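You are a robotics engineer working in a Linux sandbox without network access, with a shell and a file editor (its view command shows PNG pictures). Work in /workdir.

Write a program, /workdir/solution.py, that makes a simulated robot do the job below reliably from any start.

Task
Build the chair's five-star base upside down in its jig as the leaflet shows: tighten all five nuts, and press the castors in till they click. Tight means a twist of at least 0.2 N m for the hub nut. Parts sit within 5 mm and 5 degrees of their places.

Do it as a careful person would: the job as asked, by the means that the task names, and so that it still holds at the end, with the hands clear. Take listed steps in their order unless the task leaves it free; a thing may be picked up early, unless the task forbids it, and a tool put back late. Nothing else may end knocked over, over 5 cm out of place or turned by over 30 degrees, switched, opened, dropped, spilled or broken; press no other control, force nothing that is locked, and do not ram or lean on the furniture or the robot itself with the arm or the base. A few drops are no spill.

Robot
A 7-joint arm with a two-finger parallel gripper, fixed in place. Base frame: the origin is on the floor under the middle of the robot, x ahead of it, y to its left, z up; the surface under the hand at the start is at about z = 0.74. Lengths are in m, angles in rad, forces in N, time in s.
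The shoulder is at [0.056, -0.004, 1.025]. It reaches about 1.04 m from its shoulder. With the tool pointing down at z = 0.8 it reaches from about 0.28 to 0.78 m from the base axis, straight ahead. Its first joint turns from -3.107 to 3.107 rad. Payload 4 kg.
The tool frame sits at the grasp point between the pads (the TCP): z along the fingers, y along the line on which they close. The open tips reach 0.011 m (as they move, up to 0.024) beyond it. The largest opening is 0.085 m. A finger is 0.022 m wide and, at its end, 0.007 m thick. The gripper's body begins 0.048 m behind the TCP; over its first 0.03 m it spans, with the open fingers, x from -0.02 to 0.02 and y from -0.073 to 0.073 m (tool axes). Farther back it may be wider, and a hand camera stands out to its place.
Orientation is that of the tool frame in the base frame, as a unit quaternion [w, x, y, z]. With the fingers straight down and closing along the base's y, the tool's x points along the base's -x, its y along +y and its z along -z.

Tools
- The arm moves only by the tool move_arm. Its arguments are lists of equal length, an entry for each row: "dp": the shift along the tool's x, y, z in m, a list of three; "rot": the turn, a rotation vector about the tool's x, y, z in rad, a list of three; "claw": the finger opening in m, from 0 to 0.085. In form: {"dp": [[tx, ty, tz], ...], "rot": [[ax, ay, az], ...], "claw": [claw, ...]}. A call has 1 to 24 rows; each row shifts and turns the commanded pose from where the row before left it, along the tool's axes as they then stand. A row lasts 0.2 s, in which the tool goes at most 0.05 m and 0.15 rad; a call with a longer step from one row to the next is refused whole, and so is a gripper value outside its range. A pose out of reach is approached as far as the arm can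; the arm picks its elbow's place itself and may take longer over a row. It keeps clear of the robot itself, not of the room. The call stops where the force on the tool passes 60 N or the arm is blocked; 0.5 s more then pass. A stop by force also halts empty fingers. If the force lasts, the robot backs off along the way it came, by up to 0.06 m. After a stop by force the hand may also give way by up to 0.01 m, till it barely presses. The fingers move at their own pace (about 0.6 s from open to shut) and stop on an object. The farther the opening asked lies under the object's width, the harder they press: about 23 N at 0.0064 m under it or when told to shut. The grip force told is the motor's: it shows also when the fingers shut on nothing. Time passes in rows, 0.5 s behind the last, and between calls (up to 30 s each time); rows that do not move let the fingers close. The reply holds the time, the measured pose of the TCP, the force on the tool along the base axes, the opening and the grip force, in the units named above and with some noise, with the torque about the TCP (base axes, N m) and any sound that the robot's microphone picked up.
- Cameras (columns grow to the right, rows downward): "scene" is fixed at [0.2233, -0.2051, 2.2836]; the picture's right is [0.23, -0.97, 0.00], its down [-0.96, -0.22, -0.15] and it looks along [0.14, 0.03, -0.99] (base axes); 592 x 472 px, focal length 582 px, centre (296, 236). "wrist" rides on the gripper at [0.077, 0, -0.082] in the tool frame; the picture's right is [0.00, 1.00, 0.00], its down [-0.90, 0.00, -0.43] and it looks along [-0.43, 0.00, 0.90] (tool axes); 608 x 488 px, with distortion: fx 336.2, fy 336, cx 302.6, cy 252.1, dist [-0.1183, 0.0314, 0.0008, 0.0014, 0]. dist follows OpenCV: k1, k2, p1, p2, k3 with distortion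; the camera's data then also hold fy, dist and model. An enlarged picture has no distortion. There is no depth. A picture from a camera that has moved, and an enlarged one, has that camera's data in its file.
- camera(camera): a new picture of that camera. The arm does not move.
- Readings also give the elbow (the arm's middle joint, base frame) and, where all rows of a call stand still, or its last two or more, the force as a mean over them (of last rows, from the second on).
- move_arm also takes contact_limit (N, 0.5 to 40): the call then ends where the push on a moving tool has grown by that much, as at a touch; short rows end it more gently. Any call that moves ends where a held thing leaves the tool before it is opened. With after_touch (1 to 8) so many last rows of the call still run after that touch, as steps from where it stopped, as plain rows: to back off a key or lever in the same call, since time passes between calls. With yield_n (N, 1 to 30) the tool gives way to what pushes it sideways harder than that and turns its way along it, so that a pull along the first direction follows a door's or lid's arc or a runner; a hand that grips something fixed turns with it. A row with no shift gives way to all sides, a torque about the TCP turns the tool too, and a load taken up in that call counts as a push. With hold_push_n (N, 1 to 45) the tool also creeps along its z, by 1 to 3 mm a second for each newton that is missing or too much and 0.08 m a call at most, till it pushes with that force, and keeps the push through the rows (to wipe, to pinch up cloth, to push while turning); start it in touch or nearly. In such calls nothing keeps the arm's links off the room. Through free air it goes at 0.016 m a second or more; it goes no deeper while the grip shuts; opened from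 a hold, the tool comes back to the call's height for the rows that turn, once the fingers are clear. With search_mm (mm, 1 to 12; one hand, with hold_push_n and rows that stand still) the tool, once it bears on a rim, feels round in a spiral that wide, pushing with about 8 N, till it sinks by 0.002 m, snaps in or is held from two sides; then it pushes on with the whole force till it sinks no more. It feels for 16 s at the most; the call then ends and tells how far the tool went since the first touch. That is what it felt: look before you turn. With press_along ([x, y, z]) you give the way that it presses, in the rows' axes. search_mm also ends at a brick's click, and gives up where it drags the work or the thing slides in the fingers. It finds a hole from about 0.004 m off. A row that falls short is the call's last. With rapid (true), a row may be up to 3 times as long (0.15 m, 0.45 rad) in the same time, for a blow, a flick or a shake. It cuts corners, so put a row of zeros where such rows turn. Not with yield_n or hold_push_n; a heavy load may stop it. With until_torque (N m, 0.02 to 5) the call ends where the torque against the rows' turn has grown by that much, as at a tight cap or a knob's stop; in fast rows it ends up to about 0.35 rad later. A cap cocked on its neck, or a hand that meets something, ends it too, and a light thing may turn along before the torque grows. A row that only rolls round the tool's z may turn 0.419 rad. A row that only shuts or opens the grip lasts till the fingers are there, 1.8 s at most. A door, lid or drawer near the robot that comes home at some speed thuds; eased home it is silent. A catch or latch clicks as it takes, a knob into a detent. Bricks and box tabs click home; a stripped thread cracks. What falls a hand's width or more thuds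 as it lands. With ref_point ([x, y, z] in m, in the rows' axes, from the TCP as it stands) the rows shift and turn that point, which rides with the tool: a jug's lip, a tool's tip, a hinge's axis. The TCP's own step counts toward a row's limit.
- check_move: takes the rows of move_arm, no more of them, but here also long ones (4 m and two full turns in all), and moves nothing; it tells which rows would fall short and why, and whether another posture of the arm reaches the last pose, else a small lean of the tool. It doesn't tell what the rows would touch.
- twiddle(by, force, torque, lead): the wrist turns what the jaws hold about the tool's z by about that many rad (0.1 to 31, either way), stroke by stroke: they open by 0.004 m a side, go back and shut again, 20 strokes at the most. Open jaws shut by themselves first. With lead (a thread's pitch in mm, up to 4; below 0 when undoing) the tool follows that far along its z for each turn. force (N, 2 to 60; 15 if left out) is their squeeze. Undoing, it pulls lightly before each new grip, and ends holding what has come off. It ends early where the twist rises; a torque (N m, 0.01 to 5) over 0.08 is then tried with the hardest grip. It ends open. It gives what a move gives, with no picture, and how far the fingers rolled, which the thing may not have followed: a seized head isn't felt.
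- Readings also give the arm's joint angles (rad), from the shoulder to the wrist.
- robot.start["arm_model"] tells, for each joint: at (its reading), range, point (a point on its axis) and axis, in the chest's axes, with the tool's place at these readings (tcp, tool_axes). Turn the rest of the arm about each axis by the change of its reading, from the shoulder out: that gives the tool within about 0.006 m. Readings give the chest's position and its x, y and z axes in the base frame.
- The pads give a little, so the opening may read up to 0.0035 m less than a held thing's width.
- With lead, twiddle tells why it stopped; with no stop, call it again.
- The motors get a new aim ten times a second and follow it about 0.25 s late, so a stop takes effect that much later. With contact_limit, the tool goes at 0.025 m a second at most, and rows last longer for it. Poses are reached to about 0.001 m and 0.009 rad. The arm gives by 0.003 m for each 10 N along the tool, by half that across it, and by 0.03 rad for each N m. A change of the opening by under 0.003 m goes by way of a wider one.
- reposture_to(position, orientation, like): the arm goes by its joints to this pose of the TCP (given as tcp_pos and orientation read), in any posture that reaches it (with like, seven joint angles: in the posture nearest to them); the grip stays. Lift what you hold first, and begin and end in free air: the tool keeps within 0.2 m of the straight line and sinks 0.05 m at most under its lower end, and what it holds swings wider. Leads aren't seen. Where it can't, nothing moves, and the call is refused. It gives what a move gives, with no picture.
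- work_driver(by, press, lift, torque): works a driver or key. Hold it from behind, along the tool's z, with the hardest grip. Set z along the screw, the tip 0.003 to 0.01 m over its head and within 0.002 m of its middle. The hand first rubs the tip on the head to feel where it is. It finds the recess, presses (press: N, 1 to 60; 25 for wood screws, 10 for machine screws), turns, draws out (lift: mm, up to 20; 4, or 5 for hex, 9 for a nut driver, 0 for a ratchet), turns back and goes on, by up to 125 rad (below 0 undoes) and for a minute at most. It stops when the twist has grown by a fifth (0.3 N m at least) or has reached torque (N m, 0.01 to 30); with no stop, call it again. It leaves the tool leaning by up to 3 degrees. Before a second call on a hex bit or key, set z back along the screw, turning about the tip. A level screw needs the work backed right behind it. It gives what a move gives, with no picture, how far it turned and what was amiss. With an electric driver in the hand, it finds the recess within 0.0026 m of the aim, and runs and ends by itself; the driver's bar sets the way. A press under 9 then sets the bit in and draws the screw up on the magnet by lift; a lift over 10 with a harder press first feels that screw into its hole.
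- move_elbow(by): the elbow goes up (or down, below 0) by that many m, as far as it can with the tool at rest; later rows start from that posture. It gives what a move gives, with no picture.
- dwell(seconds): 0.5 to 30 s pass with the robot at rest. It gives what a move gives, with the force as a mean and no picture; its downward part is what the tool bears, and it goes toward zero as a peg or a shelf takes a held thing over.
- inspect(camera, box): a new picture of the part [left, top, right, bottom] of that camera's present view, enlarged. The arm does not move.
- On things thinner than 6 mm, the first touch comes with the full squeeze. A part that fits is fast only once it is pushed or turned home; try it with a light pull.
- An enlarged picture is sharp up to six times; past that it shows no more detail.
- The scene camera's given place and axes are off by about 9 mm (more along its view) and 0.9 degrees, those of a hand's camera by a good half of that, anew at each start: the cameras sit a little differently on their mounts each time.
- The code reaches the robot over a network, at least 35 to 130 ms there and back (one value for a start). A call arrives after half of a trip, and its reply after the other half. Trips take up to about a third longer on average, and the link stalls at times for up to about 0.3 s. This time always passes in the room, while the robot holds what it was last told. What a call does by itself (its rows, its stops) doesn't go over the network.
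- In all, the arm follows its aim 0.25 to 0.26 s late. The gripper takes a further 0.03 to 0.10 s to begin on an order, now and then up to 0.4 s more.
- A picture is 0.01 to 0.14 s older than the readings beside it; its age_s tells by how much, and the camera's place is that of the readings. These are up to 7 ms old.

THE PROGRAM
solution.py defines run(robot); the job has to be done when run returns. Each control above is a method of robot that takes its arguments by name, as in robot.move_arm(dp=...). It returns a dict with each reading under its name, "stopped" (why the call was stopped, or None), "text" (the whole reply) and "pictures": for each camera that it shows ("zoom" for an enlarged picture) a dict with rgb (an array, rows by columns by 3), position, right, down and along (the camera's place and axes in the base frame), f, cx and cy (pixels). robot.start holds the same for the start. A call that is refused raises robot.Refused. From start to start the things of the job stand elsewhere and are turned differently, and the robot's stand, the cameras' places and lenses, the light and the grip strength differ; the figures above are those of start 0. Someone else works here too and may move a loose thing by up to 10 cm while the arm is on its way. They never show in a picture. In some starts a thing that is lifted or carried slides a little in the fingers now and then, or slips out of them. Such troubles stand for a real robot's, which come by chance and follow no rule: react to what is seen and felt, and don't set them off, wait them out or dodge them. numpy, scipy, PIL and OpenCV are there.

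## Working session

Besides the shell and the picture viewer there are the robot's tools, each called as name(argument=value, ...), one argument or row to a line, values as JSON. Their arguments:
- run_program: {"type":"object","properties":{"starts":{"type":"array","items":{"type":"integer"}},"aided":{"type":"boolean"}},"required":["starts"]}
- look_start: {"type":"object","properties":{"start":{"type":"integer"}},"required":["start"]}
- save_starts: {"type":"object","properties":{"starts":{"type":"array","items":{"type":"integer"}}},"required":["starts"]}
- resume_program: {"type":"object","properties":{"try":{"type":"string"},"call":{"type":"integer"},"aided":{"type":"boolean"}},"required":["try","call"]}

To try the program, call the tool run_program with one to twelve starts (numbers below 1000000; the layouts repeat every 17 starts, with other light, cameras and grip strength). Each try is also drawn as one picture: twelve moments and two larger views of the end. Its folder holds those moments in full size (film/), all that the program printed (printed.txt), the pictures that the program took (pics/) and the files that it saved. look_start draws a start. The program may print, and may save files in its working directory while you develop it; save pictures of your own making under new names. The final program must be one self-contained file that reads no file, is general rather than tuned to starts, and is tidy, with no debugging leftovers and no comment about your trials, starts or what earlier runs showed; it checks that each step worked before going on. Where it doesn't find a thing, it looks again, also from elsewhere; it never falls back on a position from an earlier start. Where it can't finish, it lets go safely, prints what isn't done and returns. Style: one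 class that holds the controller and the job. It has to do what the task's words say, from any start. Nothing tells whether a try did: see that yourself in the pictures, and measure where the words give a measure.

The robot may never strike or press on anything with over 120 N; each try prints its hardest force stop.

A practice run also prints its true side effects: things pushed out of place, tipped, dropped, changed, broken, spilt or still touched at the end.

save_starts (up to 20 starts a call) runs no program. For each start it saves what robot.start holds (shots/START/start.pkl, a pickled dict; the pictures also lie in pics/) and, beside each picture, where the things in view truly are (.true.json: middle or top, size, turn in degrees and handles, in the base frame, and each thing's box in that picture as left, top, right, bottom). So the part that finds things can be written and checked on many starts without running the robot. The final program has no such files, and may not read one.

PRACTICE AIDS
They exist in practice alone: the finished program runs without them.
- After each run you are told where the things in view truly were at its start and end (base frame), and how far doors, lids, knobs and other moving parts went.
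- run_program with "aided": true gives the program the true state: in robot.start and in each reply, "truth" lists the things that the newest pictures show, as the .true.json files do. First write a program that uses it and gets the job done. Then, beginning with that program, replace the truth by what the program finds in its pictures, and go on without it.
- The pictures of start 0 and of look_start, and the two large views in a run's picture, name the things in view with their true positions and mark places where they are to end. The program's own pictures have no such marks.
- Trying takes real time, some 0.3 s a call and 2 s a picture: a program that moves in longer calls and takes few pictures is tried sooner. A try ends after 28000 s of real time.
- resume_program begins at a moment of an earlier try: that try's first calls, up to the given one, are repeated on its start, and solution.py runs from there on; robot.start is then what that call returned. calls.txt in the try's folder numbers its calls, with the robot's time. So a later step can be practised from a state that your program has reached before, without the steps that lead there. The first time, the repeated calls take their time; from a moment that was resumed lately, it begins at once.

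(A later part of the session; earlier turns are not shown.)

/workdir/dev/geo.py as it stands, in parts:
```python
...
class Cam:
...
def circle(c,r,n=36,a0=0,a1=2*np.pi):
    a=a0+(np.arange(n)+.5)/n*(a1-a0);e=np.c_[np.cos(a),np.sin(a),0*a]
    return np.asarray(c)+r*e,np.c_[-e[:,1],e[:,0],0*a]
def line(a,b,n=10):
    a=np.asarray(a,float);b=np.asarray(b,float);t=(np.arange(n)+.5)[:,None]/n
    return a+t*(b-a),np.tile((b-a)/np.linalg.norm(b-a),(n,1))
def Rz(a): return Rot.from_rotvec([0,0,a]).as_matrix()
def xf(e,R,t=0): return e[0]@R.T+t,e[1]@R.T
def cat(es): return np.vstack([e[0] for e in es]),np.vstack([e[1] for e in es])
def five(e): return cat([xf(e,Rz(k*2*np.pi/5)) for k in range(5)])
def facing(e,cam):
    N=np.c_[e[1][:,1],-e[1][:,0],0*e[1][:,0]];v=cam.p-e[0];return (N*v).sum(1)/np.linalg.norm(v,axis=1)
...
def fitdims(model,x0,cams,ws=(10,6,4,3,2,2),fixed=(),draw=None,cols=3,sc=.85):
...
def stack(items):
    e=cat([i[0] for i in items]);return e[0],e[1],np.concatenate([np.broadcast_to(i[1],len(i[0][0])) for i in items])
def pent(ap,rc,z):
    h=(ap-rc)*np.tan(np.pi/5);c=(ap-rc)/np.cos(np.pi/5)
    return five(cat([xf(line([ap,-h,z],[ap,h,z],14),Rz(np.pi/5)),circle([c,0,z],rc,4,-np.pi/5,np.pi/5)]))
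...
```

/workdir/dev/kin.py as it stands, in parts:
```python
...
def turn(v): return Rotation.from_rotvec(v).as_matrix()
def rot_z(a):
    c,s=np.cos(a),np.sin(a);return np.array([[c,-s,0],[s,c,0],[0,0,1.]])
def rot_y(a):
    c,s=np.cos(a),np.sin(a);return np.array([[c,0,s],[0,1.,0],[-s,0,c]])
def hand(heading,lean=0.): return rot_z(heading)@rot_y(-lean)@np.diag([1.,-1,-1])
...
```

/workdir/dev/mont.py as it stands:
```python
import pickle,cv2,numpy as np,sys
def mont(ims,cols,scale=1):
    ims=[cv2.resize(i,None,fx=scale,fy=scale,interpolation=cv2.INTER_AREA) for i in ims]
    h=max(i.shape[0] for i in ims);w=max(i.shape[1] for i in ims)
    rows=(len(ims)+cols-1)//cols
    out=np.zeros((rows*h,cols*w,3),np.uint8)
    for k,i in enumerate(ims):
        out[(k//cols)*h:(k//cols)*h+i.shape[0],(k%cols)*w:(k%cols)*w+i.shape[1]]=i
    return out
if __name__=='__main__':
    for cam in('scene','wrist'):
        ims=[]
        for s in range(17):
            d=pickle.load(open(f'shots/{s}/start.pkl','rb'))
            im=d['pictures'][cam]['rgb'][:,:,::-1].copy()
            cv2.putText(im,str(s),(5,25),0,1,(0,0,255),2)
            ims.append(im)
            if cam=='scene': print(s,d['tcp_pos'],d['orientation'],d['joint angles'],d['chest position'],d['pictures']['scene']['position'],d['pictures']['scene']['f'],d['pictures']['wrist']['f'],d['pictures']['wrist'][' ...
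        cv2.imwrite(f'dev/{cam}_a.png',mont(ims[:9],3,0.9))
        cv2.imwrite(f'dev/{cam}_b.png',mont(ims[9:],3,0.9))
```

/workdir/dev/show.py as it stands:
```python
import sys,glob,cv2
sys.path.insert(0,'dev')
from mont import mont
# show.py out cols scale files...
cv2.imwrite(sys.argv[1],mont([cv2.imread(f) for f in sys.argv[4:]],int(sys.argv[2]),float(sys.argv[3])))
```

```bash
cd /workdir; cat >> dev/kin.py <<'EOF'
S=np.array([.06,0,1.0247]);L1,L2,L3=.4207,.3144,.3095
def ik(p,R,q3=0.,flip=False):
    w=p-L3*R[:,2]-S;c4=(w@w-L1*L1-L2*L2)/(2*L1*L2)
    if abs(c4)>1: return None
    q4=np.arccos(c4);a=L2*np.sin(q4)*np.cos(q3);b=-L2*np.sin(q4)*np.sin(q3);c=L1+L2*c4;rho=np.hypot(w[0],w[1])
    if abs(b)>=rho: return None
    q1=np.arctan2(w[1],w[0])-np.arcsin(b/rho);q2=np.arctan2(np.sqrt(rho*rho-b*b),w[2])-np.arctan2(a,c)
    M=(rot_z(q1)@rot_y(q2)@rot_z(-q3)@rot_y(q4)).T@R@rot_z(np.pi)
    sg=-1 if flip else 1
    q6=sg*np.arccos(np.clip(M[2,2],-1,1));q5=-np.arctan2(sg*M[1,2],sg*M[0,2]);q7=np.arctan2(sg*M[2,1],-sg*M[2,0])
    return np.array([q1,q2,q3,q4,q5,q6,q7])
def tip_of(w):
    y=.037-(.0854-w)/2;return .011+np.sqrt(.0575**2-y*y)-.044
def hand_points(w):
    y0=w/2;t=tip_of(w);pts=[]
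    def slab(hx,a,b,n):
        for u in np.linspace(0,1,n):
            y,z=np.array(a)*(1-u)+np.array(b)*u
            for x in np.linspace(-hx,hx,5): pts.extend([[x,y,z],[x,-y,z]])
    slab(.011,(y0,t),(y0,t-.0375),8);slab(.011,(y0+.007,t),(y0+.013,t-.033),8)
    slab(.0135,(y0+.013,t-.033),(y0+.031,t-.048),6);slab(.0135,(y0+.031,t-.048),(.07,-.085),8)
    slab(.0195,(y0+.003,t-.040),(y0+.014,t-.044),3);slab(.0195,(y0+.003,t-.040),(.01,-.07),8);slab(.0195,(y0+.014,t-.044),(.02,-.08),8)
    for z in(-.078,-.1,-.13):
        for a in np.arange(0,6.28,.3): pts.append([.04*np.cos(a),.04*np.sin(a),z])
    return np.array(pts)
EOF
cat > dev/hubplan.py <<'EOF'
from kin import *
import json,pickle
st=pickle.load(open('shots/0/start.pkl','rb'));print(ik(np.array(st['tcp_pos']),hand(np.pi)),st['joint angles'])
for s in range(17):
    h=[t for t in json.load(open(f'shots/{s}/pics/000_scene.true.json'))['things'] if t['name']=='base hub'][0]
    v=np.radians(h['yaw']-90);c=np.array(h['centre'][:2])-.0085*np.array([np.cos(v),np.sin(v)]);rad=np.arctan2(c[1],c[0]-.06)
    studs=c+.066*np.array([[np.cos(v+k*2*np.pi/5),np.sin(v+k*2*np.pi/5)] for k in range(5)])
    out=[]
    for zt in(.036,.042,.048):
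      best=(-1,)
      for dh in np.radians(np.arange(-60,61,4)):
        for lean in np.radians(np.arange(0,56,2)):
            R=hand(rad+dh,lean);mid=np.r_[c,.74+zt]
            p=mid+np.r_[-np.tan(lean)*0*R[:2,0],0]-R[:,2]*.008
            if np.linalg.norm(p-L3*R[:,2]-S)>.727: continue
            P=np.vstack([hand_points(.074),hand_points(.058)])@R.T+p
            d=np.hypot(np.maximum(0,np.linalg.norm(P[:,None,:2]-studs,axis=2).min(1)-.004),np.maximum(0,P[:,2]-.80)).min()
            if min(d,.008)>best[0]+1e-5: best=(round(min(d,.008),4),round(np.degrees(dh)),round(np.degrees(lean)))
            break
      out.append(best)
    print(s,round(np.hypot(c[0]-.06,c[1]),3),round(np.degrees((v-rad+np.pi/5)%(2*np.pi/5)-np.pi/5)),out)
EOF
python3 dev/hubplan.py | tail -18
```

```text
  2.29656378] [-0.848, 0.265, 0.0, 1.511, 0.0, 1.365, -2.293]
0 0.817 -33 [(0.008, -44, 26), (0.008, -44, 26), (0.008, -52, 32)]
1 0.835 -26 [(0.008, -32, 26), (0.008, -36, 28), (0.008, -44, 32)]
2 0.75 -32 [(0.008, -56, 10), (0.008, -60, 12), (0.008, -60, 12)]
3 0.806 19 [(0.008, -56, 32), (0.008, -56, 32), (0.008, -56, 32)]
4 0.825 24 [(0.008, -48, 32), (0.008, -52, 36), (0.008, -52, 36)]
5 0.875 31 [(np.float64(0.0076), 28, 34), (0.008, 24, 32), (0.008, -40, 42)]
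6 0.855 19 [(0.008, 12, 26), (0.008, 8, 26), (0.008, -36, 32)]
7 0.794 2 [(0.008, -20, 14), (np.float64(0.008), -52, 24), (0.008, -60, 32)]
8 0.883 -15 [(0.008, -16, 32), (0.008, -20, 34), (0.008, -24, 34)]
9 0.88 -28 [(np.float64(0.0069), -24, 34), (0.008, -28, 36), (0.008, -32, 38)]
10 0.838 17 [(0.008, 4, 22), (0.008, -4, 22), (0.008, -48, 36)]
11 0.835 -34 [(0.008, -40, 30), (0.008, -40, 30), (0.008, -44, 32)]
12 0.879 17 [(0.008, 12, 30), (0.008, 8, 30), (np.float64(0.008), -20, 32)]
13 0.875 35 [(np.float64(0.006), 32, 36), (0.008, -36, 38), (0.008, -36, 38)]
14 0.85 16 [(0.008, 8, 24), (0.008, 0, 24), (0.008, -36, 32)]
15 0.882 19 [(0.008, 16, 32), (0.008, 12, 32), (np.float64(0.008), -16, 32)]
16 0.832 -10 [(0.008, -20, 22), (0.008, -28, 24), (0.008, -36, 26)]
```

```bash
cd /workdir; sed -n '1,/^if __name__/p' dev/kin.py | sed '$d' > dev/x.py; sed -n '/^S=np.array/,$p' dev/kin.py >> dev/x.py; cat >> dev/x.py <<'EOF'
import time
class X:
    def __init__(s,robot):
        s.r=robot;s.upd(robot.start);s.claw=.085
    def upd(s,r,tag=None):
        s.last=r
        if 'tcp_pos' in r:
            w,x,y,z=r['orientation'];s.p=np.array(r['tcp_pos']);s.R=Rotation.from_quat([x,y,z,w]).as_matrix();s.q=np.array(r['joint angles'])
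        if tag:
            extra={k:v for k,v in r.items() if k not in('text','t','tcp_pos','orientation','force','wrist_torque','width','grip_force','joint angles','elbow','chest position','chest axes','pictures','truth',"joints allow a turn about the tool's z of") and v is not None}
            print(tag,r['t'],s.p,'F',r['force'],'T',r['wrist_torque'],'w',r['width'],r['grip_force'],extra)
        return r
    def go(s,p,R=None,step=.045,tag=None,still=0,**kw):
        R=s.R if R is None else R
        rv=Rotation.from_matrix(s.R.T@R).as_rotvec();d=np.array(p)-s.p
        n=max(1,int(np.ceil(max(np.linalg.norm(d)/step,np.linalg.norm(rv)/.14))));dp=[];Rk=s.R
        for k in range(n): dp.append((Rk.T@d/n).tolist());Rk=Rk@turn(rv/n)
        rot=[(rv/n).tolist()]*n+[[0,0,0]]*still;dp+=[[0,0,0]]*still
        for i in range(0,len(dp),24):
            r=s.upd(s.r.move_arm(dp=dp[i:i+24],rot=rot[i:i+24],claw=[s.claw]*len(dp[i:i+24]),**kw),tag)
            if r['stopped']: break
        return r
    def fine(s,p,R,tag=None):
        for k in range(3):
            s.go(p,R)
            if np.linalg.norm(s.p-p)<.0005: break
        if tag: print(tag,k,np.round((s.p-p)*1000,1),np.round(Rotation.from_matrix(R@s.R.T).as_rotvec(),4))
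    def hold(s,tag,n=3,**kw): return s.upd(s.r.move_arm(dp=[[0,0,0]]*n,rot=[[0,0,0]]*n,claw=[s.claw]*n,**kw),tag)
    def grip(s,w,tag='grip'): s.claw=w;return s.hold(tag,1)
    def jump(s,p,R):
        c=[ik(np.array(p),R,q3) for q3 in np.arange(-1.2,1.21,.1)]
        c=[q for q in c if q is not None and abs(q[6])<2.8 and abs(q[4])<2.8 and q[3]<2.5 and abs(q[5])<2];q=min(c,key=lambda q:abs(q[2]))
        x,y,z,w=Rotation.from_matrix(R).as_quat()
        s.upd(s.r.reposture_to(position=list(map(float,p)),orientation=[w,x,y,z],like=q.tolist()))
        if s.last['stopped']: print('jump stopped',s.last['text'])
    def pic(s,box=None):
        return s.r.camera(camera='wrist') if box is None else s.r.inspect(camera='wrist',box=box)
    def weigh(s,tag): s.upd(s.r.dwell(seconds=2),tag)
Z=np.array([0,0,1.]);J=np.array([.57553,-.1496,.752])
def dirv(a): return np.array([np.cos(a),np.sin(a),0])
EOF
cat dev/x.py > solution.py; cat >> solution.py <<'EOF'
def run(robot):
    x=X(robot)
    lean=np.radians(25);R=hand(.04808-2*np.pi/5,lean);c=np.array([.72373,-.47666,.74]);off=Z*.033-R[:,2]*.006
    x.jump(c+off-R[:,2]*.12+Z*.03,R);x.grip(.074);x.pic()
    x.go(c+off-R[:,2]*.05,R);x.fine(c+off-R[:,2]*.03,R,'pre');x.weigh('tare')
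    x.go(c+off,R,step=.01,contact_limit=5,tag='down');x.fine(c+off,R,'at');x.pic()
    x.grip(0);x.hold('held');x.pic()
    x.go(c+off+Z*.03,R,step=.015);x.weigh('lifted');x.pic()
    x.go(c+off+Z*.14-dirv(-.6)*.04,R)
    R2=hand(-np.pi/5,lean);off2=Z*.033-R2[:,2]*.006
    x.jump(J+off2+Z*.13,R2);x.go(J+off2+Z*.03,R2);x.fine(J+off2+Z*.015,R2,'hover');x.pic()
    x.go(J+off2-Z*.004,R2,step=.003,contact_limit=4,tag='place');print(x.p-J-off2);x.hold('rest');x.pic()
    x.grip(.074);x.go(x.p-R2[:,2]*.08,R2);x.pic();x.go(x.p+Z*.08,R2);x.pic([152,60,456,304])
    # leg
    h=np.array([.39263,.13661,.74]);a=1.51668;R=hand(a+np.pi);g=h+dirv(a)*.07+Z*.031
    x.claw=.05;x.jump(g+Z*.14,R);x.go(g+Z*.06,R);x.pic();x.fine(g+Z*.035,R,'pre');x.weigh('tare')
    x.go(g,R,step=.01,contact_limit=5,tag='down');x.fine(g,R,'at');x.pic();x.grip(0);x.hold('held');x.pic()
    x.go(g+Z*.03,R,step=.015);x.weigh('lifted');x.pic();x.go(g+Z*.15,R)
    a=np.pi*.6;R=hand(a+np.pi);g=J+dirv(a)*.136+Z*.039
    x.jump(g+Z*.13,R);x.fine(g+Z*.06,R,'hover');x.pic();x.pic([202,0,405,162])
    x.go(g-Z*.003,R,step=.004,contact_limit=4,tag='place');print(x.p-g);x.hold('rest');x.pic()
EOF
```

```text
(no output)
```

run_program(
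  starts=[0],
)

```text
start 0: the program ran to its end; ended at 91 s after 62 calls; force stops 0; side effects: star leg0 is still touched; picture: runs/005_start0/film.png
truly, at the start (base frame, m): base hub middle [0.717, -0.482, 0.769], turned -51.0 degrees; clamp plate middle [0.473, -0.608, 0.751], turned -92.0 degrees; chair leg middle [0.397, 0.238, 0.759], turned 87.0 degrees; chair leg middle [0.457, 0.294, 0.759], turned 92.0 degrees; chair leg middle [0.522, 0.296, 0.759], turned 93.0 degrees; chair leg middle [0.597, 0.274, 0.759], turned 92.0 degrees; chair leg middle [0.738, 0.19, 0.759], turned 117.0 degrees; hub nut middle [0.282, -0.036, 0.747], turned -74.0 degrees; twin castor middle [0.33, -0.367, 0.791], turned -5.0 degrees; hub nut middle [0.431, 0.09, 0.747], turned -83.0 degrees; twin castor middle [0.33, -0.445, 0.791], turned 0.0 degrees; hub nut middle [0.292, 0.078, 0.747], turned -107.0 degrees; twin castor middle [0.33, -0.523, 0.791], turned 5.0 degrees; hub nut middle [0.401, 0.026, 0.747], turned -83.0 degrees; twin castor middle [0.33, -0.607, 0.791], turned -5.0 degrees; hub nut middle [0.346, 0.09, 0.747], turned -101.0 degrees
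truly, at the end (base frame, m): base hub middle [0.572, -0.157, 0.781], turned -20.0 degrees; clamp plate middle [0.473, -0.608, 0.751], turned -92.0 degrees; chair leg middle [0.524, 0.01, 0.806], turned 108.0 degrees; chair leg middle [0.457, 0.294, 0.759], turned 92.0 degrees; chair leg middle [0.522, 0.296, 0.759], turned 93.0 degrees; chair leg middle [0.597, 0.274, 0.759], turned 92.0 degrees; chair leg middle [0.738, 0.19, 0.759], turned 117.0 degrees; hub nut middle [0.282, -0.036, 0.747], turned -74.0 degrees; twin castor middle [0.33, -0.367, 0.791], turned -5.0 degrees; hub nut middle [0.431, 0.09, 0.747], turned -83.0 degrees; twin castor middle [0.33, -0.445, 0.791], turned 0.0 degrees; hub nut middle [0.292, 0.078, 0.747], turned -107.0 degrees; twin castor middle [0.33, -0.523, 0.791], turned 5.0 degrees; hub nut middle [0.401, 0.026, 0.747], turned -83.0 degrees; twin castor middle [0.33, -0.607, 0.791], turned -5.0 degrees; hub nut middle [0.346, 0.09, 0.747], turned -101.0 degrees
.3 -1. ] [ 0.0016 -0.0017 -0.0014]
grip 20.2 [ 0.7221 -0.4745  0.7774] F [-0.3, 1.8, 0.2] T [0.02, 0.12, -0.06] w 0.0564 22.5 {'mean force': [0.01, -0.09, 0.33]}
held 21.5 [ 0.722  -0.4744  0.7774] F [-0.7, 1.4, 0.1] T [0.05, -0.08, 0.01] w 0.0564 22.9 {'mean force': [-0.53, 0.49, 0.14]}
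lifted 25.5 [ 0.7236 -0.4745  0.8081] F [-0.8, -0.1, -6.4] T [0.01, -0.01, 0.01] w 0.0564 22.0 {'mean force': [-0.01, -0.18, -6.23]}
hover 2 [ 0.2 -0.1 -0.6] [-0.0033 -0.0034 -0.0083]
place 36.6 [ 0.5736 -0.1485  0.7925] F [-0.5, -0.3, -4.8] T [0.01, -0.02, 0.02] w 0.0564 21.8 {'stopped': "stopped in row 7: the force on the tool changed by as much as was asked; the commanded pose now lies on the row's line, as far along as the tool got", 'stopped in row 7': "the force on the tool changed by as much as was asked; the commanded pose now lies on the row's line, as far along as the tool got"}
[ 0.00012143 -0.00039045  0.00206215]
rest 37.9 [ 0.5735 -0.1485  0.7925] F [-0.9, 0.5, -6.4] T [0.02, -0.04, -0.03] w 0.0564 22.0 {'mean force': [-0.16, -0.09, -5.98]}
grip 39.1 [ 0.5743 -0.1489  0.7928] F [-0.8, -0.4, -0.4] T [-0.03, 0.02, 0.02] w 0.0741 0.1 {'mean force': [-0.07, 0.02, -0.99]}
pre 2 [-1.4  0.2  0.1] [ 0.0043  0.0013 -0.0032]
tare 58.0 [0.3952 0.2066 0.8061] F [-0.2, 0.2, -0.2] T [0.0, 0.02, -0.01] w 0.0502 0.1 {'mean force': [0.18, -0.05, 0.08]}
down 60.0 [0.3974 0.206  0.7707] F [0.5, -1.5, -0.1] T [0.02, 0.01, -0.01] w 0.0502 0.2 {}
at 2 [0.3 0.6 0.3] [-0.0001 -0.0028 -0.0004]
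grip 63.7 [0.3967 0.2072 0.7711] F [0.0, -0.2, -0.5] T [-0.01, -0.01, 0.05] w 0.0282 23.0 {'mean force': [0.08, 0.16, 0.0]}
held 64.9 [0.3967 0.2072 0.7711] F [1.1, -0.2, -0.6] T [-0.03, -0.01, 0.02] w 0.0282 22.4 {'mean force': [0.57, 0.15, 0.07]}
lifted 68.8 [0.3967 0.2074 0.8011] F [1.1, 0.2, -1.8] T [-0.05, 0.01, -0.01] w 0.0282 23.0 {'mean force': [0.03, -0.07, -2.74]}
hover 2 [ 0.5 -0.   0.3] [ 0.0076 -0.0031 -0.0052]
place 89.1 [ 0.5337 -0.0206  0.8284] F [-0.3, 0.0, -0.2] T [-0.06, -0.01, -0.01] w 0.0282 22.9 {'stopped': "stopped in row 8: the force on the tool changed by as much as was asked; the commanded pose now lies on the row's line, as far along as the tool got", 'stopped in row 8': "the force on the tool changed by as much as was asked; the commanded pose now lies on the row's line, as far along as the tool got"}
[ 0.00019631 -0.00034369  0.0374    ]
rest 90.3 [ 0.5334 -0.0197  0.8284] F [0.1, -1.1, 0.3] T [-0.06, 0.01, -0.03] w 0.0282 23.1 {'mean force': [-0.18, -0.38, -0.44]}
```

```bash
cd /workdir; head -8 runs/005_start0/printed.txt; ls runs/005_start0/pics/*.png | tail -n +3; python3 dev/show.py dev/v.png 4 0.66 $(ls runs/005_start0/pics/*.png | tail -n +3)
```

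```text
grip 7.2 [ 0.7047 -0.4264  0.917 ] F [-0.4, 0.0, 0.5] T [0.0, -0.03, -0.01] w 0.0741 0.1 {'mean force': [0.34, -0.06, -0.2]}
pre 2 [ 0.5 -0.4 -0.3] [0.0067 0.003  0.0021]
tare 14.2 [ 0.7187 -0.4629  0.8052] F [0.1, 0.1, -0.1] T [0.0, -0.04, 0.04] w 0.0744 0.1 {'mean force': [-0.01, 0.06, -0.07]}
down 16.0 [ 0.7235 -0.4744  0.7786] F [0.2, 0.0, 1.1] T [-0.01, 0.0, 0.02] w 0.074 0.0 {}
at 2 [-0.7 -0.3 -1. ] [ 0.0016 -0.0017 -0.0014]
grip 20.2 [ 0.7221 -0.4745  0.7774] F [-0.3, 1.8, 0.2] T [0.02, 0.12, -0.06] w 0.0564 22.5 {'mean force': [0.01, -0.09, 0.33]}
held 21.5 [ 0.722  -0.4744  0.7774] F [-0.7, 1.4, 0.1] T [0.05, -0.08, 0.01] w 0.0564 22.9 {'mean force': [-0.53, 0.49, 0.14]}
lifted 25.5 [ 0.7236 -0.4745  0.8081] F [-0.8, -0.1, -6.4] T [0.01, -0.01, 0.01] w 0.0564 22.0 {'mean force': [-0.01, -0.18, -6.23]}
runs/005_start0/pics/004_wrist.png
runs/005_start0/pics/016_wrist.png
runs/005_start0/pics/019_wrist.png
runs/005_start0/pics/023_wrist.png
runs/005_start0/pics/031_wrist.png
runs/005_start0/pics/035_wrist.png
runs/005_start0/pics/038_wrist.png
runs/005_start0/pics/040_zoom.png
runs/005_start0/pics/044_wrist.png
runs/005_start0/pics/054_wrist.png
runs/005_start0/pics/058_wrist.png
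runs/005_start0/pics/062_wrist.png
runs/005_start0/pics/069_wrist.png
runs/005_start0/pics/070_zoom.png
runs/005_start0/pics/074_wrist.png
```

View /workdir/dev/v.png

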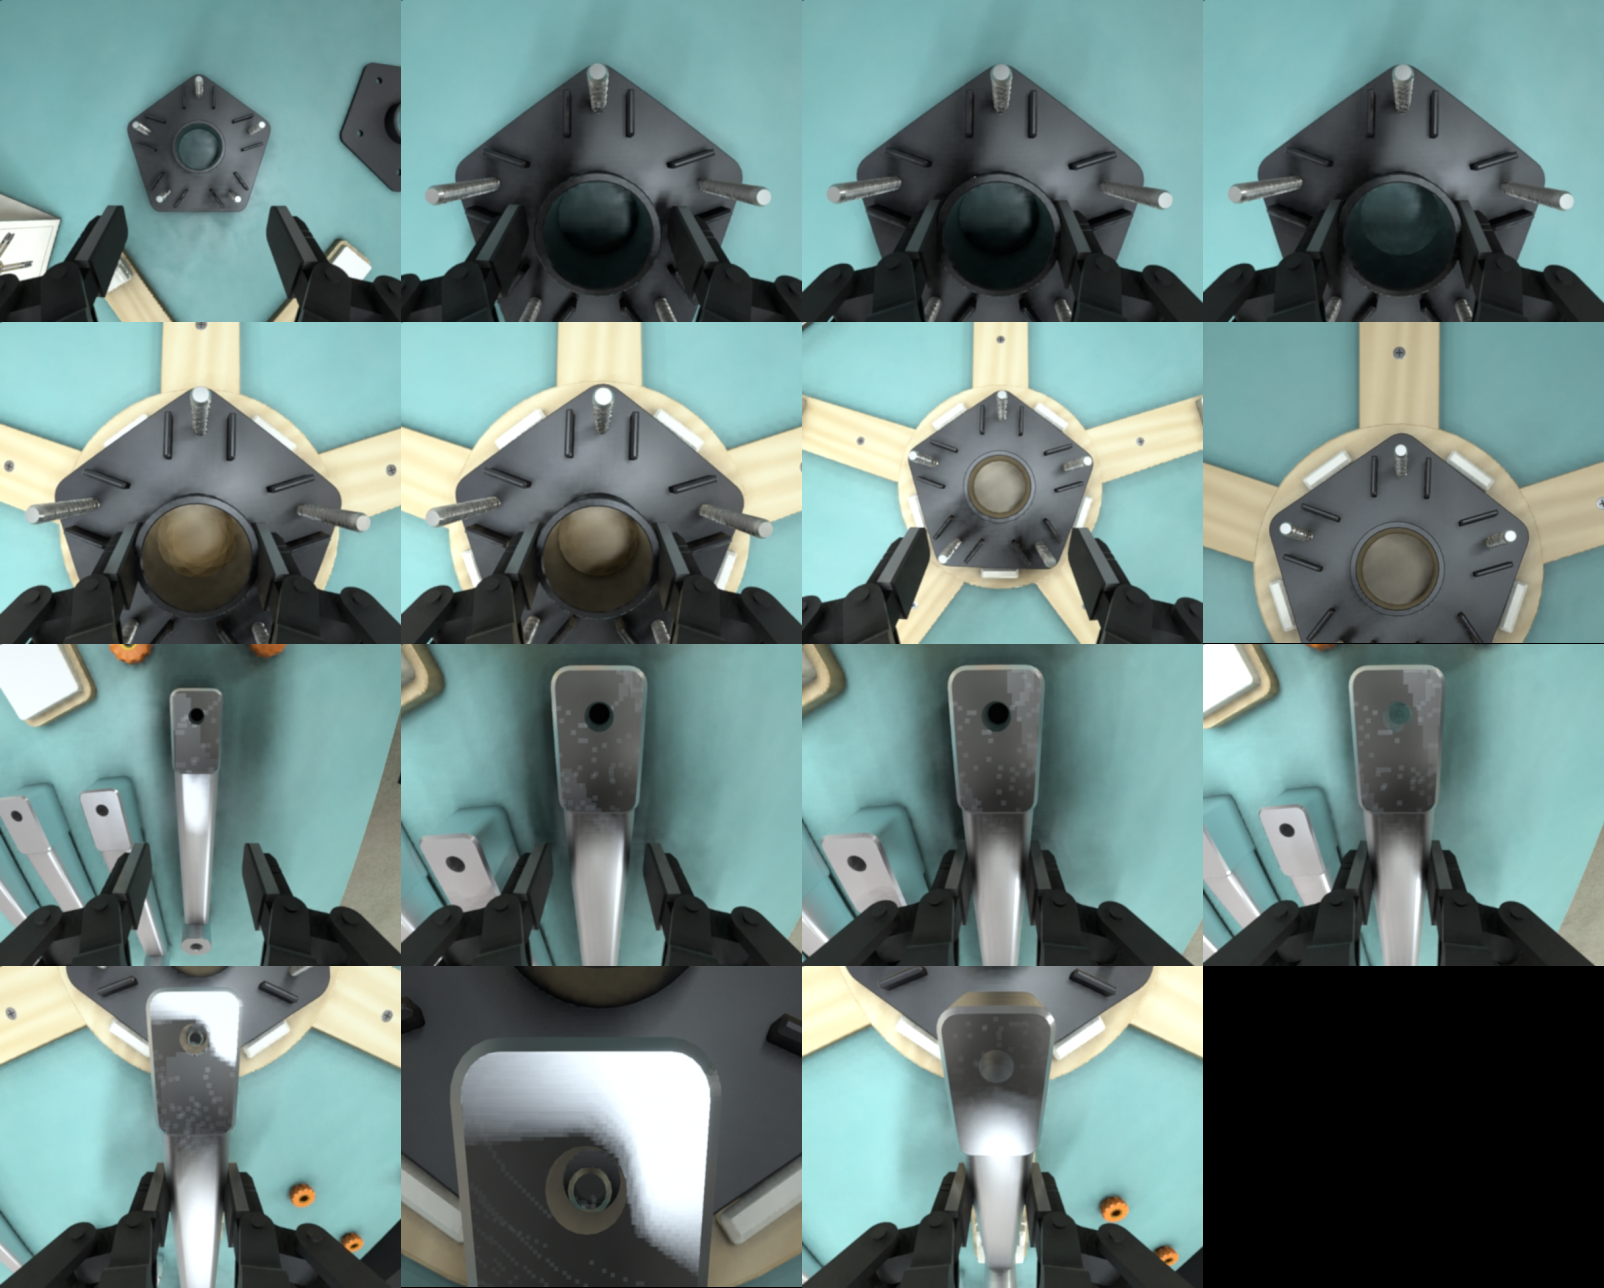

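```bash
cd /workdir; cat >> dev/geo.py <<'EOF'
import json,glob
def load(run,n,cal=np.zeros(6)):
    f=glob.glob(f'runs/{run}*/pics/{n:03d}_*.json')[0];d=json.load(open(f));d['rgb']=cv2.imread(f[:-4]+'png')[:,:,::-1].copy();return Cam(d,cal)
def rrect(x0,x1,y0,y1,z,n=8,m=.004):
    return cat([line([x0+m,y0,z],[x1-m,y0,z],n),line([x1,y0+m,z],[x1,y1-m,z],n),line([x1-m,y1,z],[x0+m,y1,z],n),line([x0,y1-m,z],[x0,y0+m,z],n)])
EOF
cat > dev/a1.py <<'EOF'
from geo import *
cal=np.load('dev/cal0.npy')
def hub(x,c):
    R=Rz(x['yaw']);t=np.array([x['x'],x['y'],x['z']]);W=lambda e:xf(e,R,t)
    top=W(pent(.0775,.014,.008));st=W(five(circle([.066,0,.0595],.003,10)));ci=W(circle([0,0,.0395],.025))
    return stack([(top,facing(top,c)<0),(st,True),(ci,True)])
for n in([38],[40],[38,40]): fitdims(hub,dict(x=.5755,y=-.1496,z=.752,yaw=np.pi),[load('005',k,cal) for k in n],ws=(6,4,3,2))
def leg(x,c):
    R=Rz(x['yaw'])@Rot.from_rotvec([0,x['pitch'],0]).as_matrix();t=np.array([x['x'],x['y'],x['z']]);W=lambda e:xf(e,R,t)
    return stack([(W(circle([0,0,0],.0045,24)),True),(W(rrect(-.0135,.0335,-.0135,.0135,0)),True)])
fitdims(leg,dict(x=.39263,y=.13661,z=.772,yaw=1.5167,pitch=0),[load('005',58,cal)],ws=(6,4,3,2),draw='dev/v1.png',cols=1,sc=1)
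fitdims(leg,dict(x=.39263,y=.13661,z=.802,yaw=1.5167,pitch=0),[load('005',62,cal)],ws=(6,4,3,2))
a=.6*np.pi;h=np.array([.57553,-.1496])+.066*np.array([np.cos(a),np.sin(a)]);print(h)
fitdims(leg,dict(x=h[0],y=h[1],z=.852,yaw=a,pitch=0),[load('005',69,cal)],ws=(6,4,3,2),draw='dev/v2.png',cols=1,sc=1)
EOF
python3 dev/a1.py; python3 dev/show.py dev/v.png 3 1 dev/v1.png dev/v2.png runs/005_start0/pics/070_zoom.png
```

```text
{'x': 0.57527, 'y': -0.14935, 'z': 0.75167, 'yaw': 3.11271} med 0.3415589767103848
{'x': 0.57567, 'y': -0.14956, 'z': 0.75251, 'yaw': 3.11331} med 0.3788755852839387
{'x': 0.57561, 'y': -0.14955, 'z': 0.75228, 'yaw': 3.11365} med 0.5637071112692553
{'x': 0.39277, 'y': 0.13655, 'z': 0.77247, 'yaw': 1.52249, 'pitch': 0.00843} med 0.19585343306066907
{'x': 0.39201, 'y': 0.13679, 'z': 0.8028, 'yaw': 1.44055, 'pitch': -0.00172} med 1.1799416175254085
[ 0.55513488 -0.08683027]
{'x': 0.55641, 'y': -0.08735, 'z': 0.84935, 'yaw': 1.92075, 'pitch': -0.09605} med 1.1624670215170174
```

View /workdir/dev/v.png

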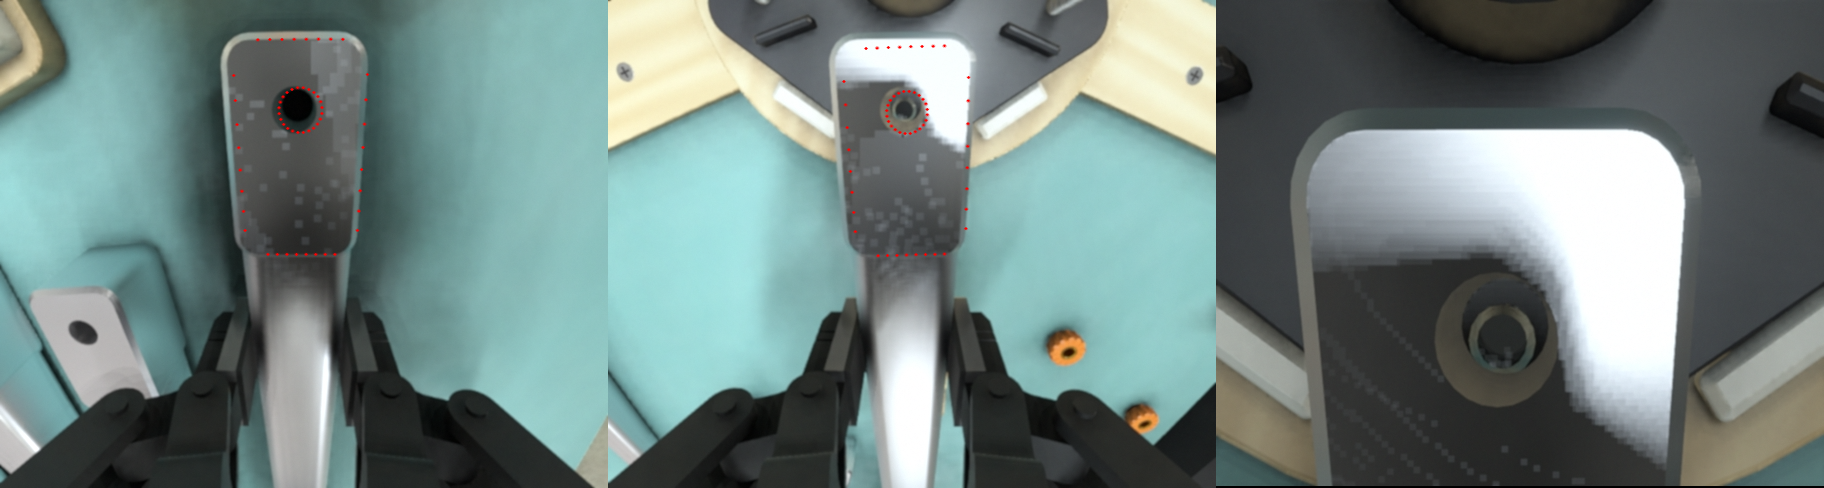

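```bash
cd /workdir; sed -n 28,40p runs/005_start0/calls.txt; cat dev/x.py > solution.py; cat >> solution.py <<'EOF'
def run(robot):
    x=X(robot)
    h=np.array([.39263,.13661,.74]);a=1.51668;R=hand(a+np.pi);g=h+dirv(a)*.02+Z*.036
    x.claw=.05;x.jump(g+Z*.14,R);x.go(g+Z*.06,R);x.pic();x.fine(g+Z*.035,R,'pre')
    x.go(g,R,step=.01,contact_limit=5,tag='down');x.fine(g,R,'at');x.grip(0);x.hold('held');x.pic()
    x.go(g+Z*.03,R,step=.015);x.weigh('lifted');x.pic();x.go(g+Z*.15,R)
    a=np.pi*.6;R=hand(a+np.pi);stud=np.array([.5756,-.14955,.752])+dirv(a-.028)*.066;g=stud+dirv(a)*.02+Z*.044
    x.jump(g+Z*.13,R);x.fine(g+Z*.06,R,'hover');x.pic()
    for o in([0,0],[.001,0],[-.001,0],[0,.001],[0,-.001],[.0018,0],[0,.0018],[0,-.0025]):
        t=g+dirv(a)*o[0]+dirv(a+np.pi/2)*o[1]
        x.go(t+Z*.056,R);x.fine(t+Z*.054,R)
        x.go(t+Z*.03,R,step=.003,contact_limit=6,tag='place');d=x.p-g;print('   OFF',o,np.round([d@dirv(a)*1e3,d@dirv(a+np.pi/2)*1e3,d[2]*1e3],1));x.hold('rest')
        x.go(x.p+Z*(g[2]+.058-x.p[2]),R,step=.01)
    x.pic()
EOF
```

```text
28 37.9 s move_arm
29 38.0 s camera
30 39.1 s move_arm
31 40.1 s move_arm
32 40.2 s camera
33 41.3 s move_arm
34 41.4 s inspect
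35 51.5 s reposture_to
36 52.5 s move_arm
37 52.6 s camera
38 53.6 s move_arm
39 54.4 s move_arm
40 55.2 s move_arm
```

resume_program(
  try="005_start0",
  call=33,
)

```text
start 0: the program ran to its end; ended at 142 s after 73 calls; force stops 0; side effects: star leg0 is still touched; picture: runs/006_start0/film.png
truly, at the start (base frame, m): base hub middle [0.717, -0.482, 0.769], turned -51.0 degrees; clamp plate middle [0.473, -0.608, 0.751], turned -92.0 degrees; chair leg middle [0.397, 0.238, 0.759], turned 87.0 degrees; chair leg middle [0.457, 0.294, 0.759], turned 92.0 degrees; chair leg middle [0.522, 0.296, 0.759], turned 93.0 degrees; chair leg middle [0.597, 0.274, 0.759], turned 92.0 degrees; chair leg middle [0.738, 0.19, 0.759], turned 117.0 degrees; hub nut middle [0.282, -0.036, 0.747], turned -74.0 degrees; twin castor middle [0.33, -0.367, 0.791], turned -5.0 degrees; hub nut middle [0.431, 0.09, 0.747], turned -83.0 degrees; twin castor middle [0.33, -0.445, 0.791], turned 0.0 degrees; hub nut middle [0.292, 0.078, 0.747], turned -107.0 degrees; twin castor middle [0.33, -0.523, 0.791], turned 5.0 degrees; hub nut middle [0.401, 0.026, 0.747], turned -83.0 degrees; twin castor middle [0.33, -0.607, 0.791], turned -5.0 degrees; hub nut middle [0.346, 0.09, 0.747], turned -101.0 degrees
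truly, at the end (base frame, m): base hub middle [0.573, -0.157, 0.781], turned -20.0 degrees; clamp plate middle [0.473, -0.608, 0.751], turned -92.0 degrees; chair leg middle [0.528, 0.01, 0.816], turned 108.0 degrees; chair leg middle [0.457, 0.294, 0.759], turned 92.0 degrees; chair leg middle [0.522, 0.296, 0.759], turned 93.0 degrees; chair leg middle [0.597, 0.274, 0.759], turned 92.0 degrees; chair leg middle [0.738, 0.19, 0.759], turned 117.0 degrees; hub nut middle [0.282, -0.036, 0.747], turned -74.0 degrees; twin castor middle [0.33, -0.367, 0.791], turned -5.0 degrees; hub nut middle [0.431, 0.09, 0.747], turned -83.0 degrees; twin castor middle [0.33, -0.445, 0.791], turned 0.0 degrees; hub nut middle [0.292, 0.078, 0.747], turned -107.0 degrees; twin castor middle [0.33, -0.523, 0.791], turned 5.0 degrees; hub nut middle [0.401, 0.026, 0.747], turned -83.0 degrees; twin castor middle [0.33, -0.607, 0.791], turned -5.0 degrees; hub nut middle [0.346, 0.09, 0.747], turned -101.0 degrees
 as the tool got"}
   OFF [0, 0.001] [ 0.5  1.1 46.8]
rest 114.9 [ 0.5499 -0.0673  0.8429] F [0.0, 0.2, -1.3] T [0.02, 0.0, -0.02] w 0.0302 23.1 {'mean force': [0.2, 0.07, -1.7]}
place 119.5 [ 0.5517 -0.0666  0.8428] F [-0.6, -0.5, -1.5] T [-0.08, -0.03, 0.03] w 0.0302 22.5 {'stopped': "stopped in row 5: the force on the tool changed by as much as was asked; the commanded pose now lies on the row's line, as far along as the tool got", 'stopped in row 5': "the force on the tool changed by as much as was asked; the commanded pose now lies on the row's line, as far along as the tool got"}
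   OFF [0, -0.001] [ 0.3 -1.1 46.8]
rest 120.8 [ 0.5518 -0.0667  0.8431] F [-0.4, -0.7, -2.1] T [-0.08, -0.04, 0.04] w 0.0302 22.8 {'mean force': [-0.19, -0.03, -2.24]}
place 128.5 [ 0.549  -0.066   0.8425] F [0.2, -0.3, -2.1] T [-0.06, 0.0, -0.01] w 0.0302 22.9 {'stopped': "stopped in row 5: the force on the tool changed by as much as was asked; the commanded pose now lies on the row's line, as far along as the tool got", 'stopped in row 5': "the force on the tool changed by as much as was asked; the commanded pose now lies on the row's line, as far along as the tool got"}
   OFF [0.0018, 0] [ 1.7  1.3 46.5]
rest 129.8 [ 0.5491 -0.066   0.8427] F [0.6, 0.4, -2.5] T [-0.07, -0.01, 0.04] w 0.0302 23.3 {'mean force': [0.16, -0.13, -2.1]}
place 134.2 [ 0.5489 -0.0679  0.8431] F [-0.3, -0.5, -2.2] T [-0.07, -0.01, -0.01] w 0.0302 22.8 {'stopped': "stopped in row 5: the force on the tool changed by as much as was asked; the commanded pose now lies on the row's line, as far along as the tool got", 'stopped in row 5': "the force on the tool changed by as much as was asked; the commanded pose now lies on the row's line, as far along as the tool got"}
   OFF [0, 0.0018] [-0.1  2.  47.1]
rest 135.5 [ 0.5491 -0.0678  0.8433] F [-1.0, -0.2, -2.9] T [-0.05, -0.01, 0.05] w 0.0302 23.1 {'mean force': [0.18, 0.05, -2.41]}
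place 140.0 [ 0.5536 -0.066   0.843 ] F [-0.1, 0.5, -2.5] T [-0.02, -0.02, 0.02] w 0.0302 22.3 {'stopped': "stopped in row 6: the force on the tool changed by as much as was asked; the commanded pose now lies on the row's line, as far along as the tool got", 'stopped in row 6': "the force on the tool changed by as much as was asked; the commanded pose now lies on the row's line, as far along as the tool got"}
   OFF [0, -0.0025] [ 0.3 -3.  47. ]
rest 141.2 [ 0.5531 -0.0662  0.8428] F [0.2, 0.8, -1.7] T [-0.01, -0.03, 0.0] w 0.0302 22.7 {'mean force': [-0.08, 0.25, -1.58]}
```

```bash
cd /workdir; cut -c1-130 runs/006_start0/printed.txt | head -26;  python3 dev/show.py dev/v.png 3 0.8 $(ls runs/006_start0/pics/*.png | tail -n 5)
```

```text
pre 2 [-0.9 -0.1 -0.2] [ 0.0057 -0.0002 -0.0004]
down 57.8 [0.3953 0.1574 0.7756] F [0.0, 0.4, 0.0] T [0.03, 0.01, 0.01] w 0.0501 0.1 {}
at 2 [-0.5  0.  -0.7] [-0.0057 -0.0027  0.0024]
grip 61.4 [0.3932 0.1565 0.7753] F [-0.3, -0.5, 0.1] T [-0.02, 0.01, 0.01] w 0.0302 22.3 {'mean force': [0.3, -0.14, 0.11]}
held 62.6 [0.3932 0.1565 0.7753] F [-0.1, -0.4, -0.6] T [0.03, -0.02, 0.0] w 0.0302 22.6 {'mean force': [-0.04, -0.18, 0.03]}
lifted 66.7 [0.3927 0.157  0.8064] F [-0.8, -0.4, -3.4] T [-0.19, 0.01, 0.0] w 0.0302 22.6 {'mean force': [-0.03, -0.01, -2.67]}
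hover 2 [ 0.2 -0.4 -0. ] [ 0.0016 -0.0012 -0.004 ]
place 90.5 [ 0.5509 -0.0666  0.8259] F [0.4, 0.2, -2.3] T [-0.17, -0.08, 0.03] w 0.0302 23.1 {}
   OFF [0, 0] [ 0.5 -0.3 29.9]
rest 91.7 [ 0.5509 -0.0666  0.8261] F [0.8, -0.7, -3.0] T [-0.13, -0.08, 0.01] w 0.0302 22.6 {'mean force': [0.16, -0.13, -2.79]}
place 98.5 [ 0.5502 -0.0659  0.8267] F [1.1, -2.7, -2.0] T [-0.2, -0.09, -0.01] w 0.0302 22.7 {}
   OFF [0.001, 0] [ 1.4  0.2 30.7]
rest 99.8 [ 0.5504 -0.0658  0.8262] F [-0.5, -2.0, -1.3] T [-0.23, -0.06, 0.06] w 0.0302 22.5 {'mean force': [0.87, -2.75, -1.83]}
place 106.4 [ 0.5515 -0.0675  0.8427] F [-0.1, -0.4, -2.6] T [-0.15, -0.06, -0.02] w 0.0302 22.7 {'stopped': "stopped in row 5: th
   OFF [-0.001, 0] [-0.5 -0.6 46.7]
rest 107.6 [ 0.5516 -0.0676  0.8427] F [0.0, -0.3, -1.9] T [-0.1, 0.0, 0.02] w 0.0302 22.5 {'mean force': [-0.1, 0.16, -2.16]}
place 113.7 [ 0.5496 -0.0671  0.8428] F [1.1, 0.3, -1.3] T [-0.07, -0.02, 0.01] w 0.0302 23.1 {'stopped': "stopped in row 5: the f
   OFF [0, 0.001] [ 0.5  1.1 46.8]
rest 114.9 [ 0.5499 -0.0673  0.8429] F [0.0, 0.2, -1.3] T [0.02, 0.0, -0.02] w 0.0302 23.1 {'mean force': [0.2, 0.07, -1.7]}
place 119.5 [ 0.5517 -0.0666  0.8428] F [-0.6, -0.5, -1.5] T [-0.08, -0.03, 0.03] w 0.0302 22.5 {'stopped': "stopped in row 5: the
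   OFF [0, -0.001] [ 0.3 -1.1 46.8]
rest 120.8 [ 0.5518 -0.0667  0.8431] F [-0.4, -0.7, -2.1] T [-0.08, -0.04, 0.04] w 0.0302 22.8 {'mean force': [-0.19, -0.03, -2.24
place 128.5 [ 0.549  -0.066   0.8425] F [0.2, -0.3, -2.1] T [-0.06, 0.0, -0.01] w 0.0302 22.9 {'stopped': "stopped in row 5: the f
   OFF [0.0018, 0] [ 1.7  1.3 46.5]
rest 129.8 [ 0.5491 -0.066   0.8427] F [0.6, 0.4, -2.5] T [-0.07, -0.01, 0.04] w 0.0302 23.3 {'mean force': [0.16, -0.13, -2.1]}
place 134.2 [ 0.5489 -0.0679  0.8431] F [-0.3, -0.5, -2.2] T [-0.07, -0.01, -0.01] w 0.0302 22.8 {'stopped': "stopped in row 5: th
```

View /workdir/dev/v.png

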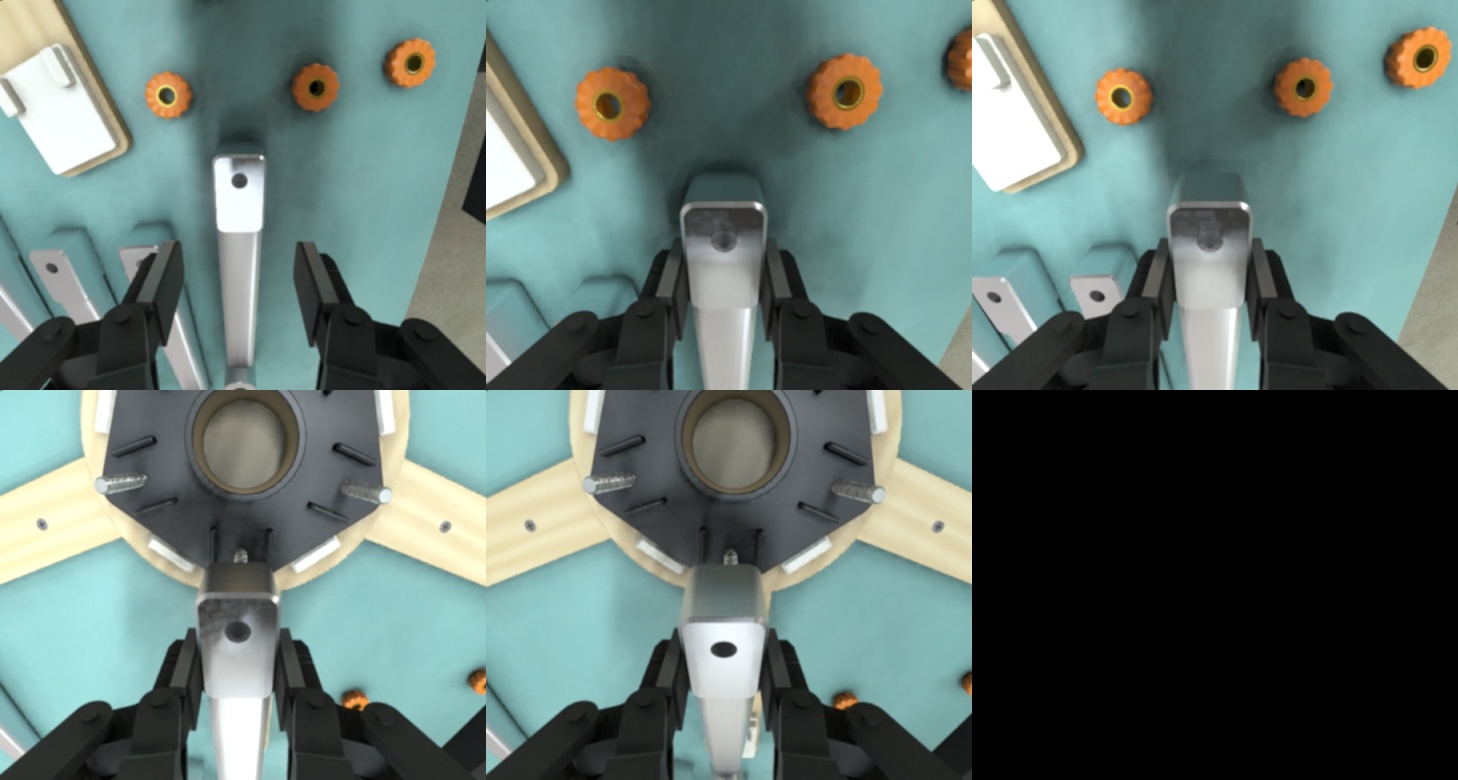

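```bash
cd /workdir; cat dev/x.py > solution.py; cat >> solution.py <<'EOF'
def run(robot):
    x=X(robot)
    x.claw=.05
    legs=[(.397,.238,87),(.457,.294,92),(.522,.296,93),(.597,.274,92)]
    for (cx,cy,a),d,zt in zip(legs,(0.0,.02,.085,.085),(.036,.036,.028,.036)):
        a=np.radians(a);h=np.array([cx,cy,.74])-dirv(a)*.102;R=hand(a+np.pi);g=h+dirv(a)*d+Z*zt
        x.jump(g+Z*.12,R);x.go(g+Z*.04,R);x.fine(g,R);x.grip(0);x.pic()
        x.go(g+Z*.025,R,step=.01);x.pic();x.weigh('lifted %g'%d);robot.dwell(seconds=20);x.pic();x.weigh('later')
        R2=hand(a+np.pi,-np.arcsin(.022/(.215-d)));x.go(x.p,R2,step=.01)
        z=x.p[2]
        for k in range(9):
            r=x.upd(robot.move_arm(dp=[(x.R.T@(-Z*.002)).tolist()]+[[0,0,0]]*5,rot=[[0,0,0]]*6,claw=[0]*6))
            print('  ',round((x.p[2]-z)*1e3,1),r['mean force'][2],r['wrist_torque'][0],end='')
        print()
        x.go(x.p-Z*.004,R2);x.grip(.05);x.go(x.p+Z*.1,R)
EOF
```

```text
(no output)
```

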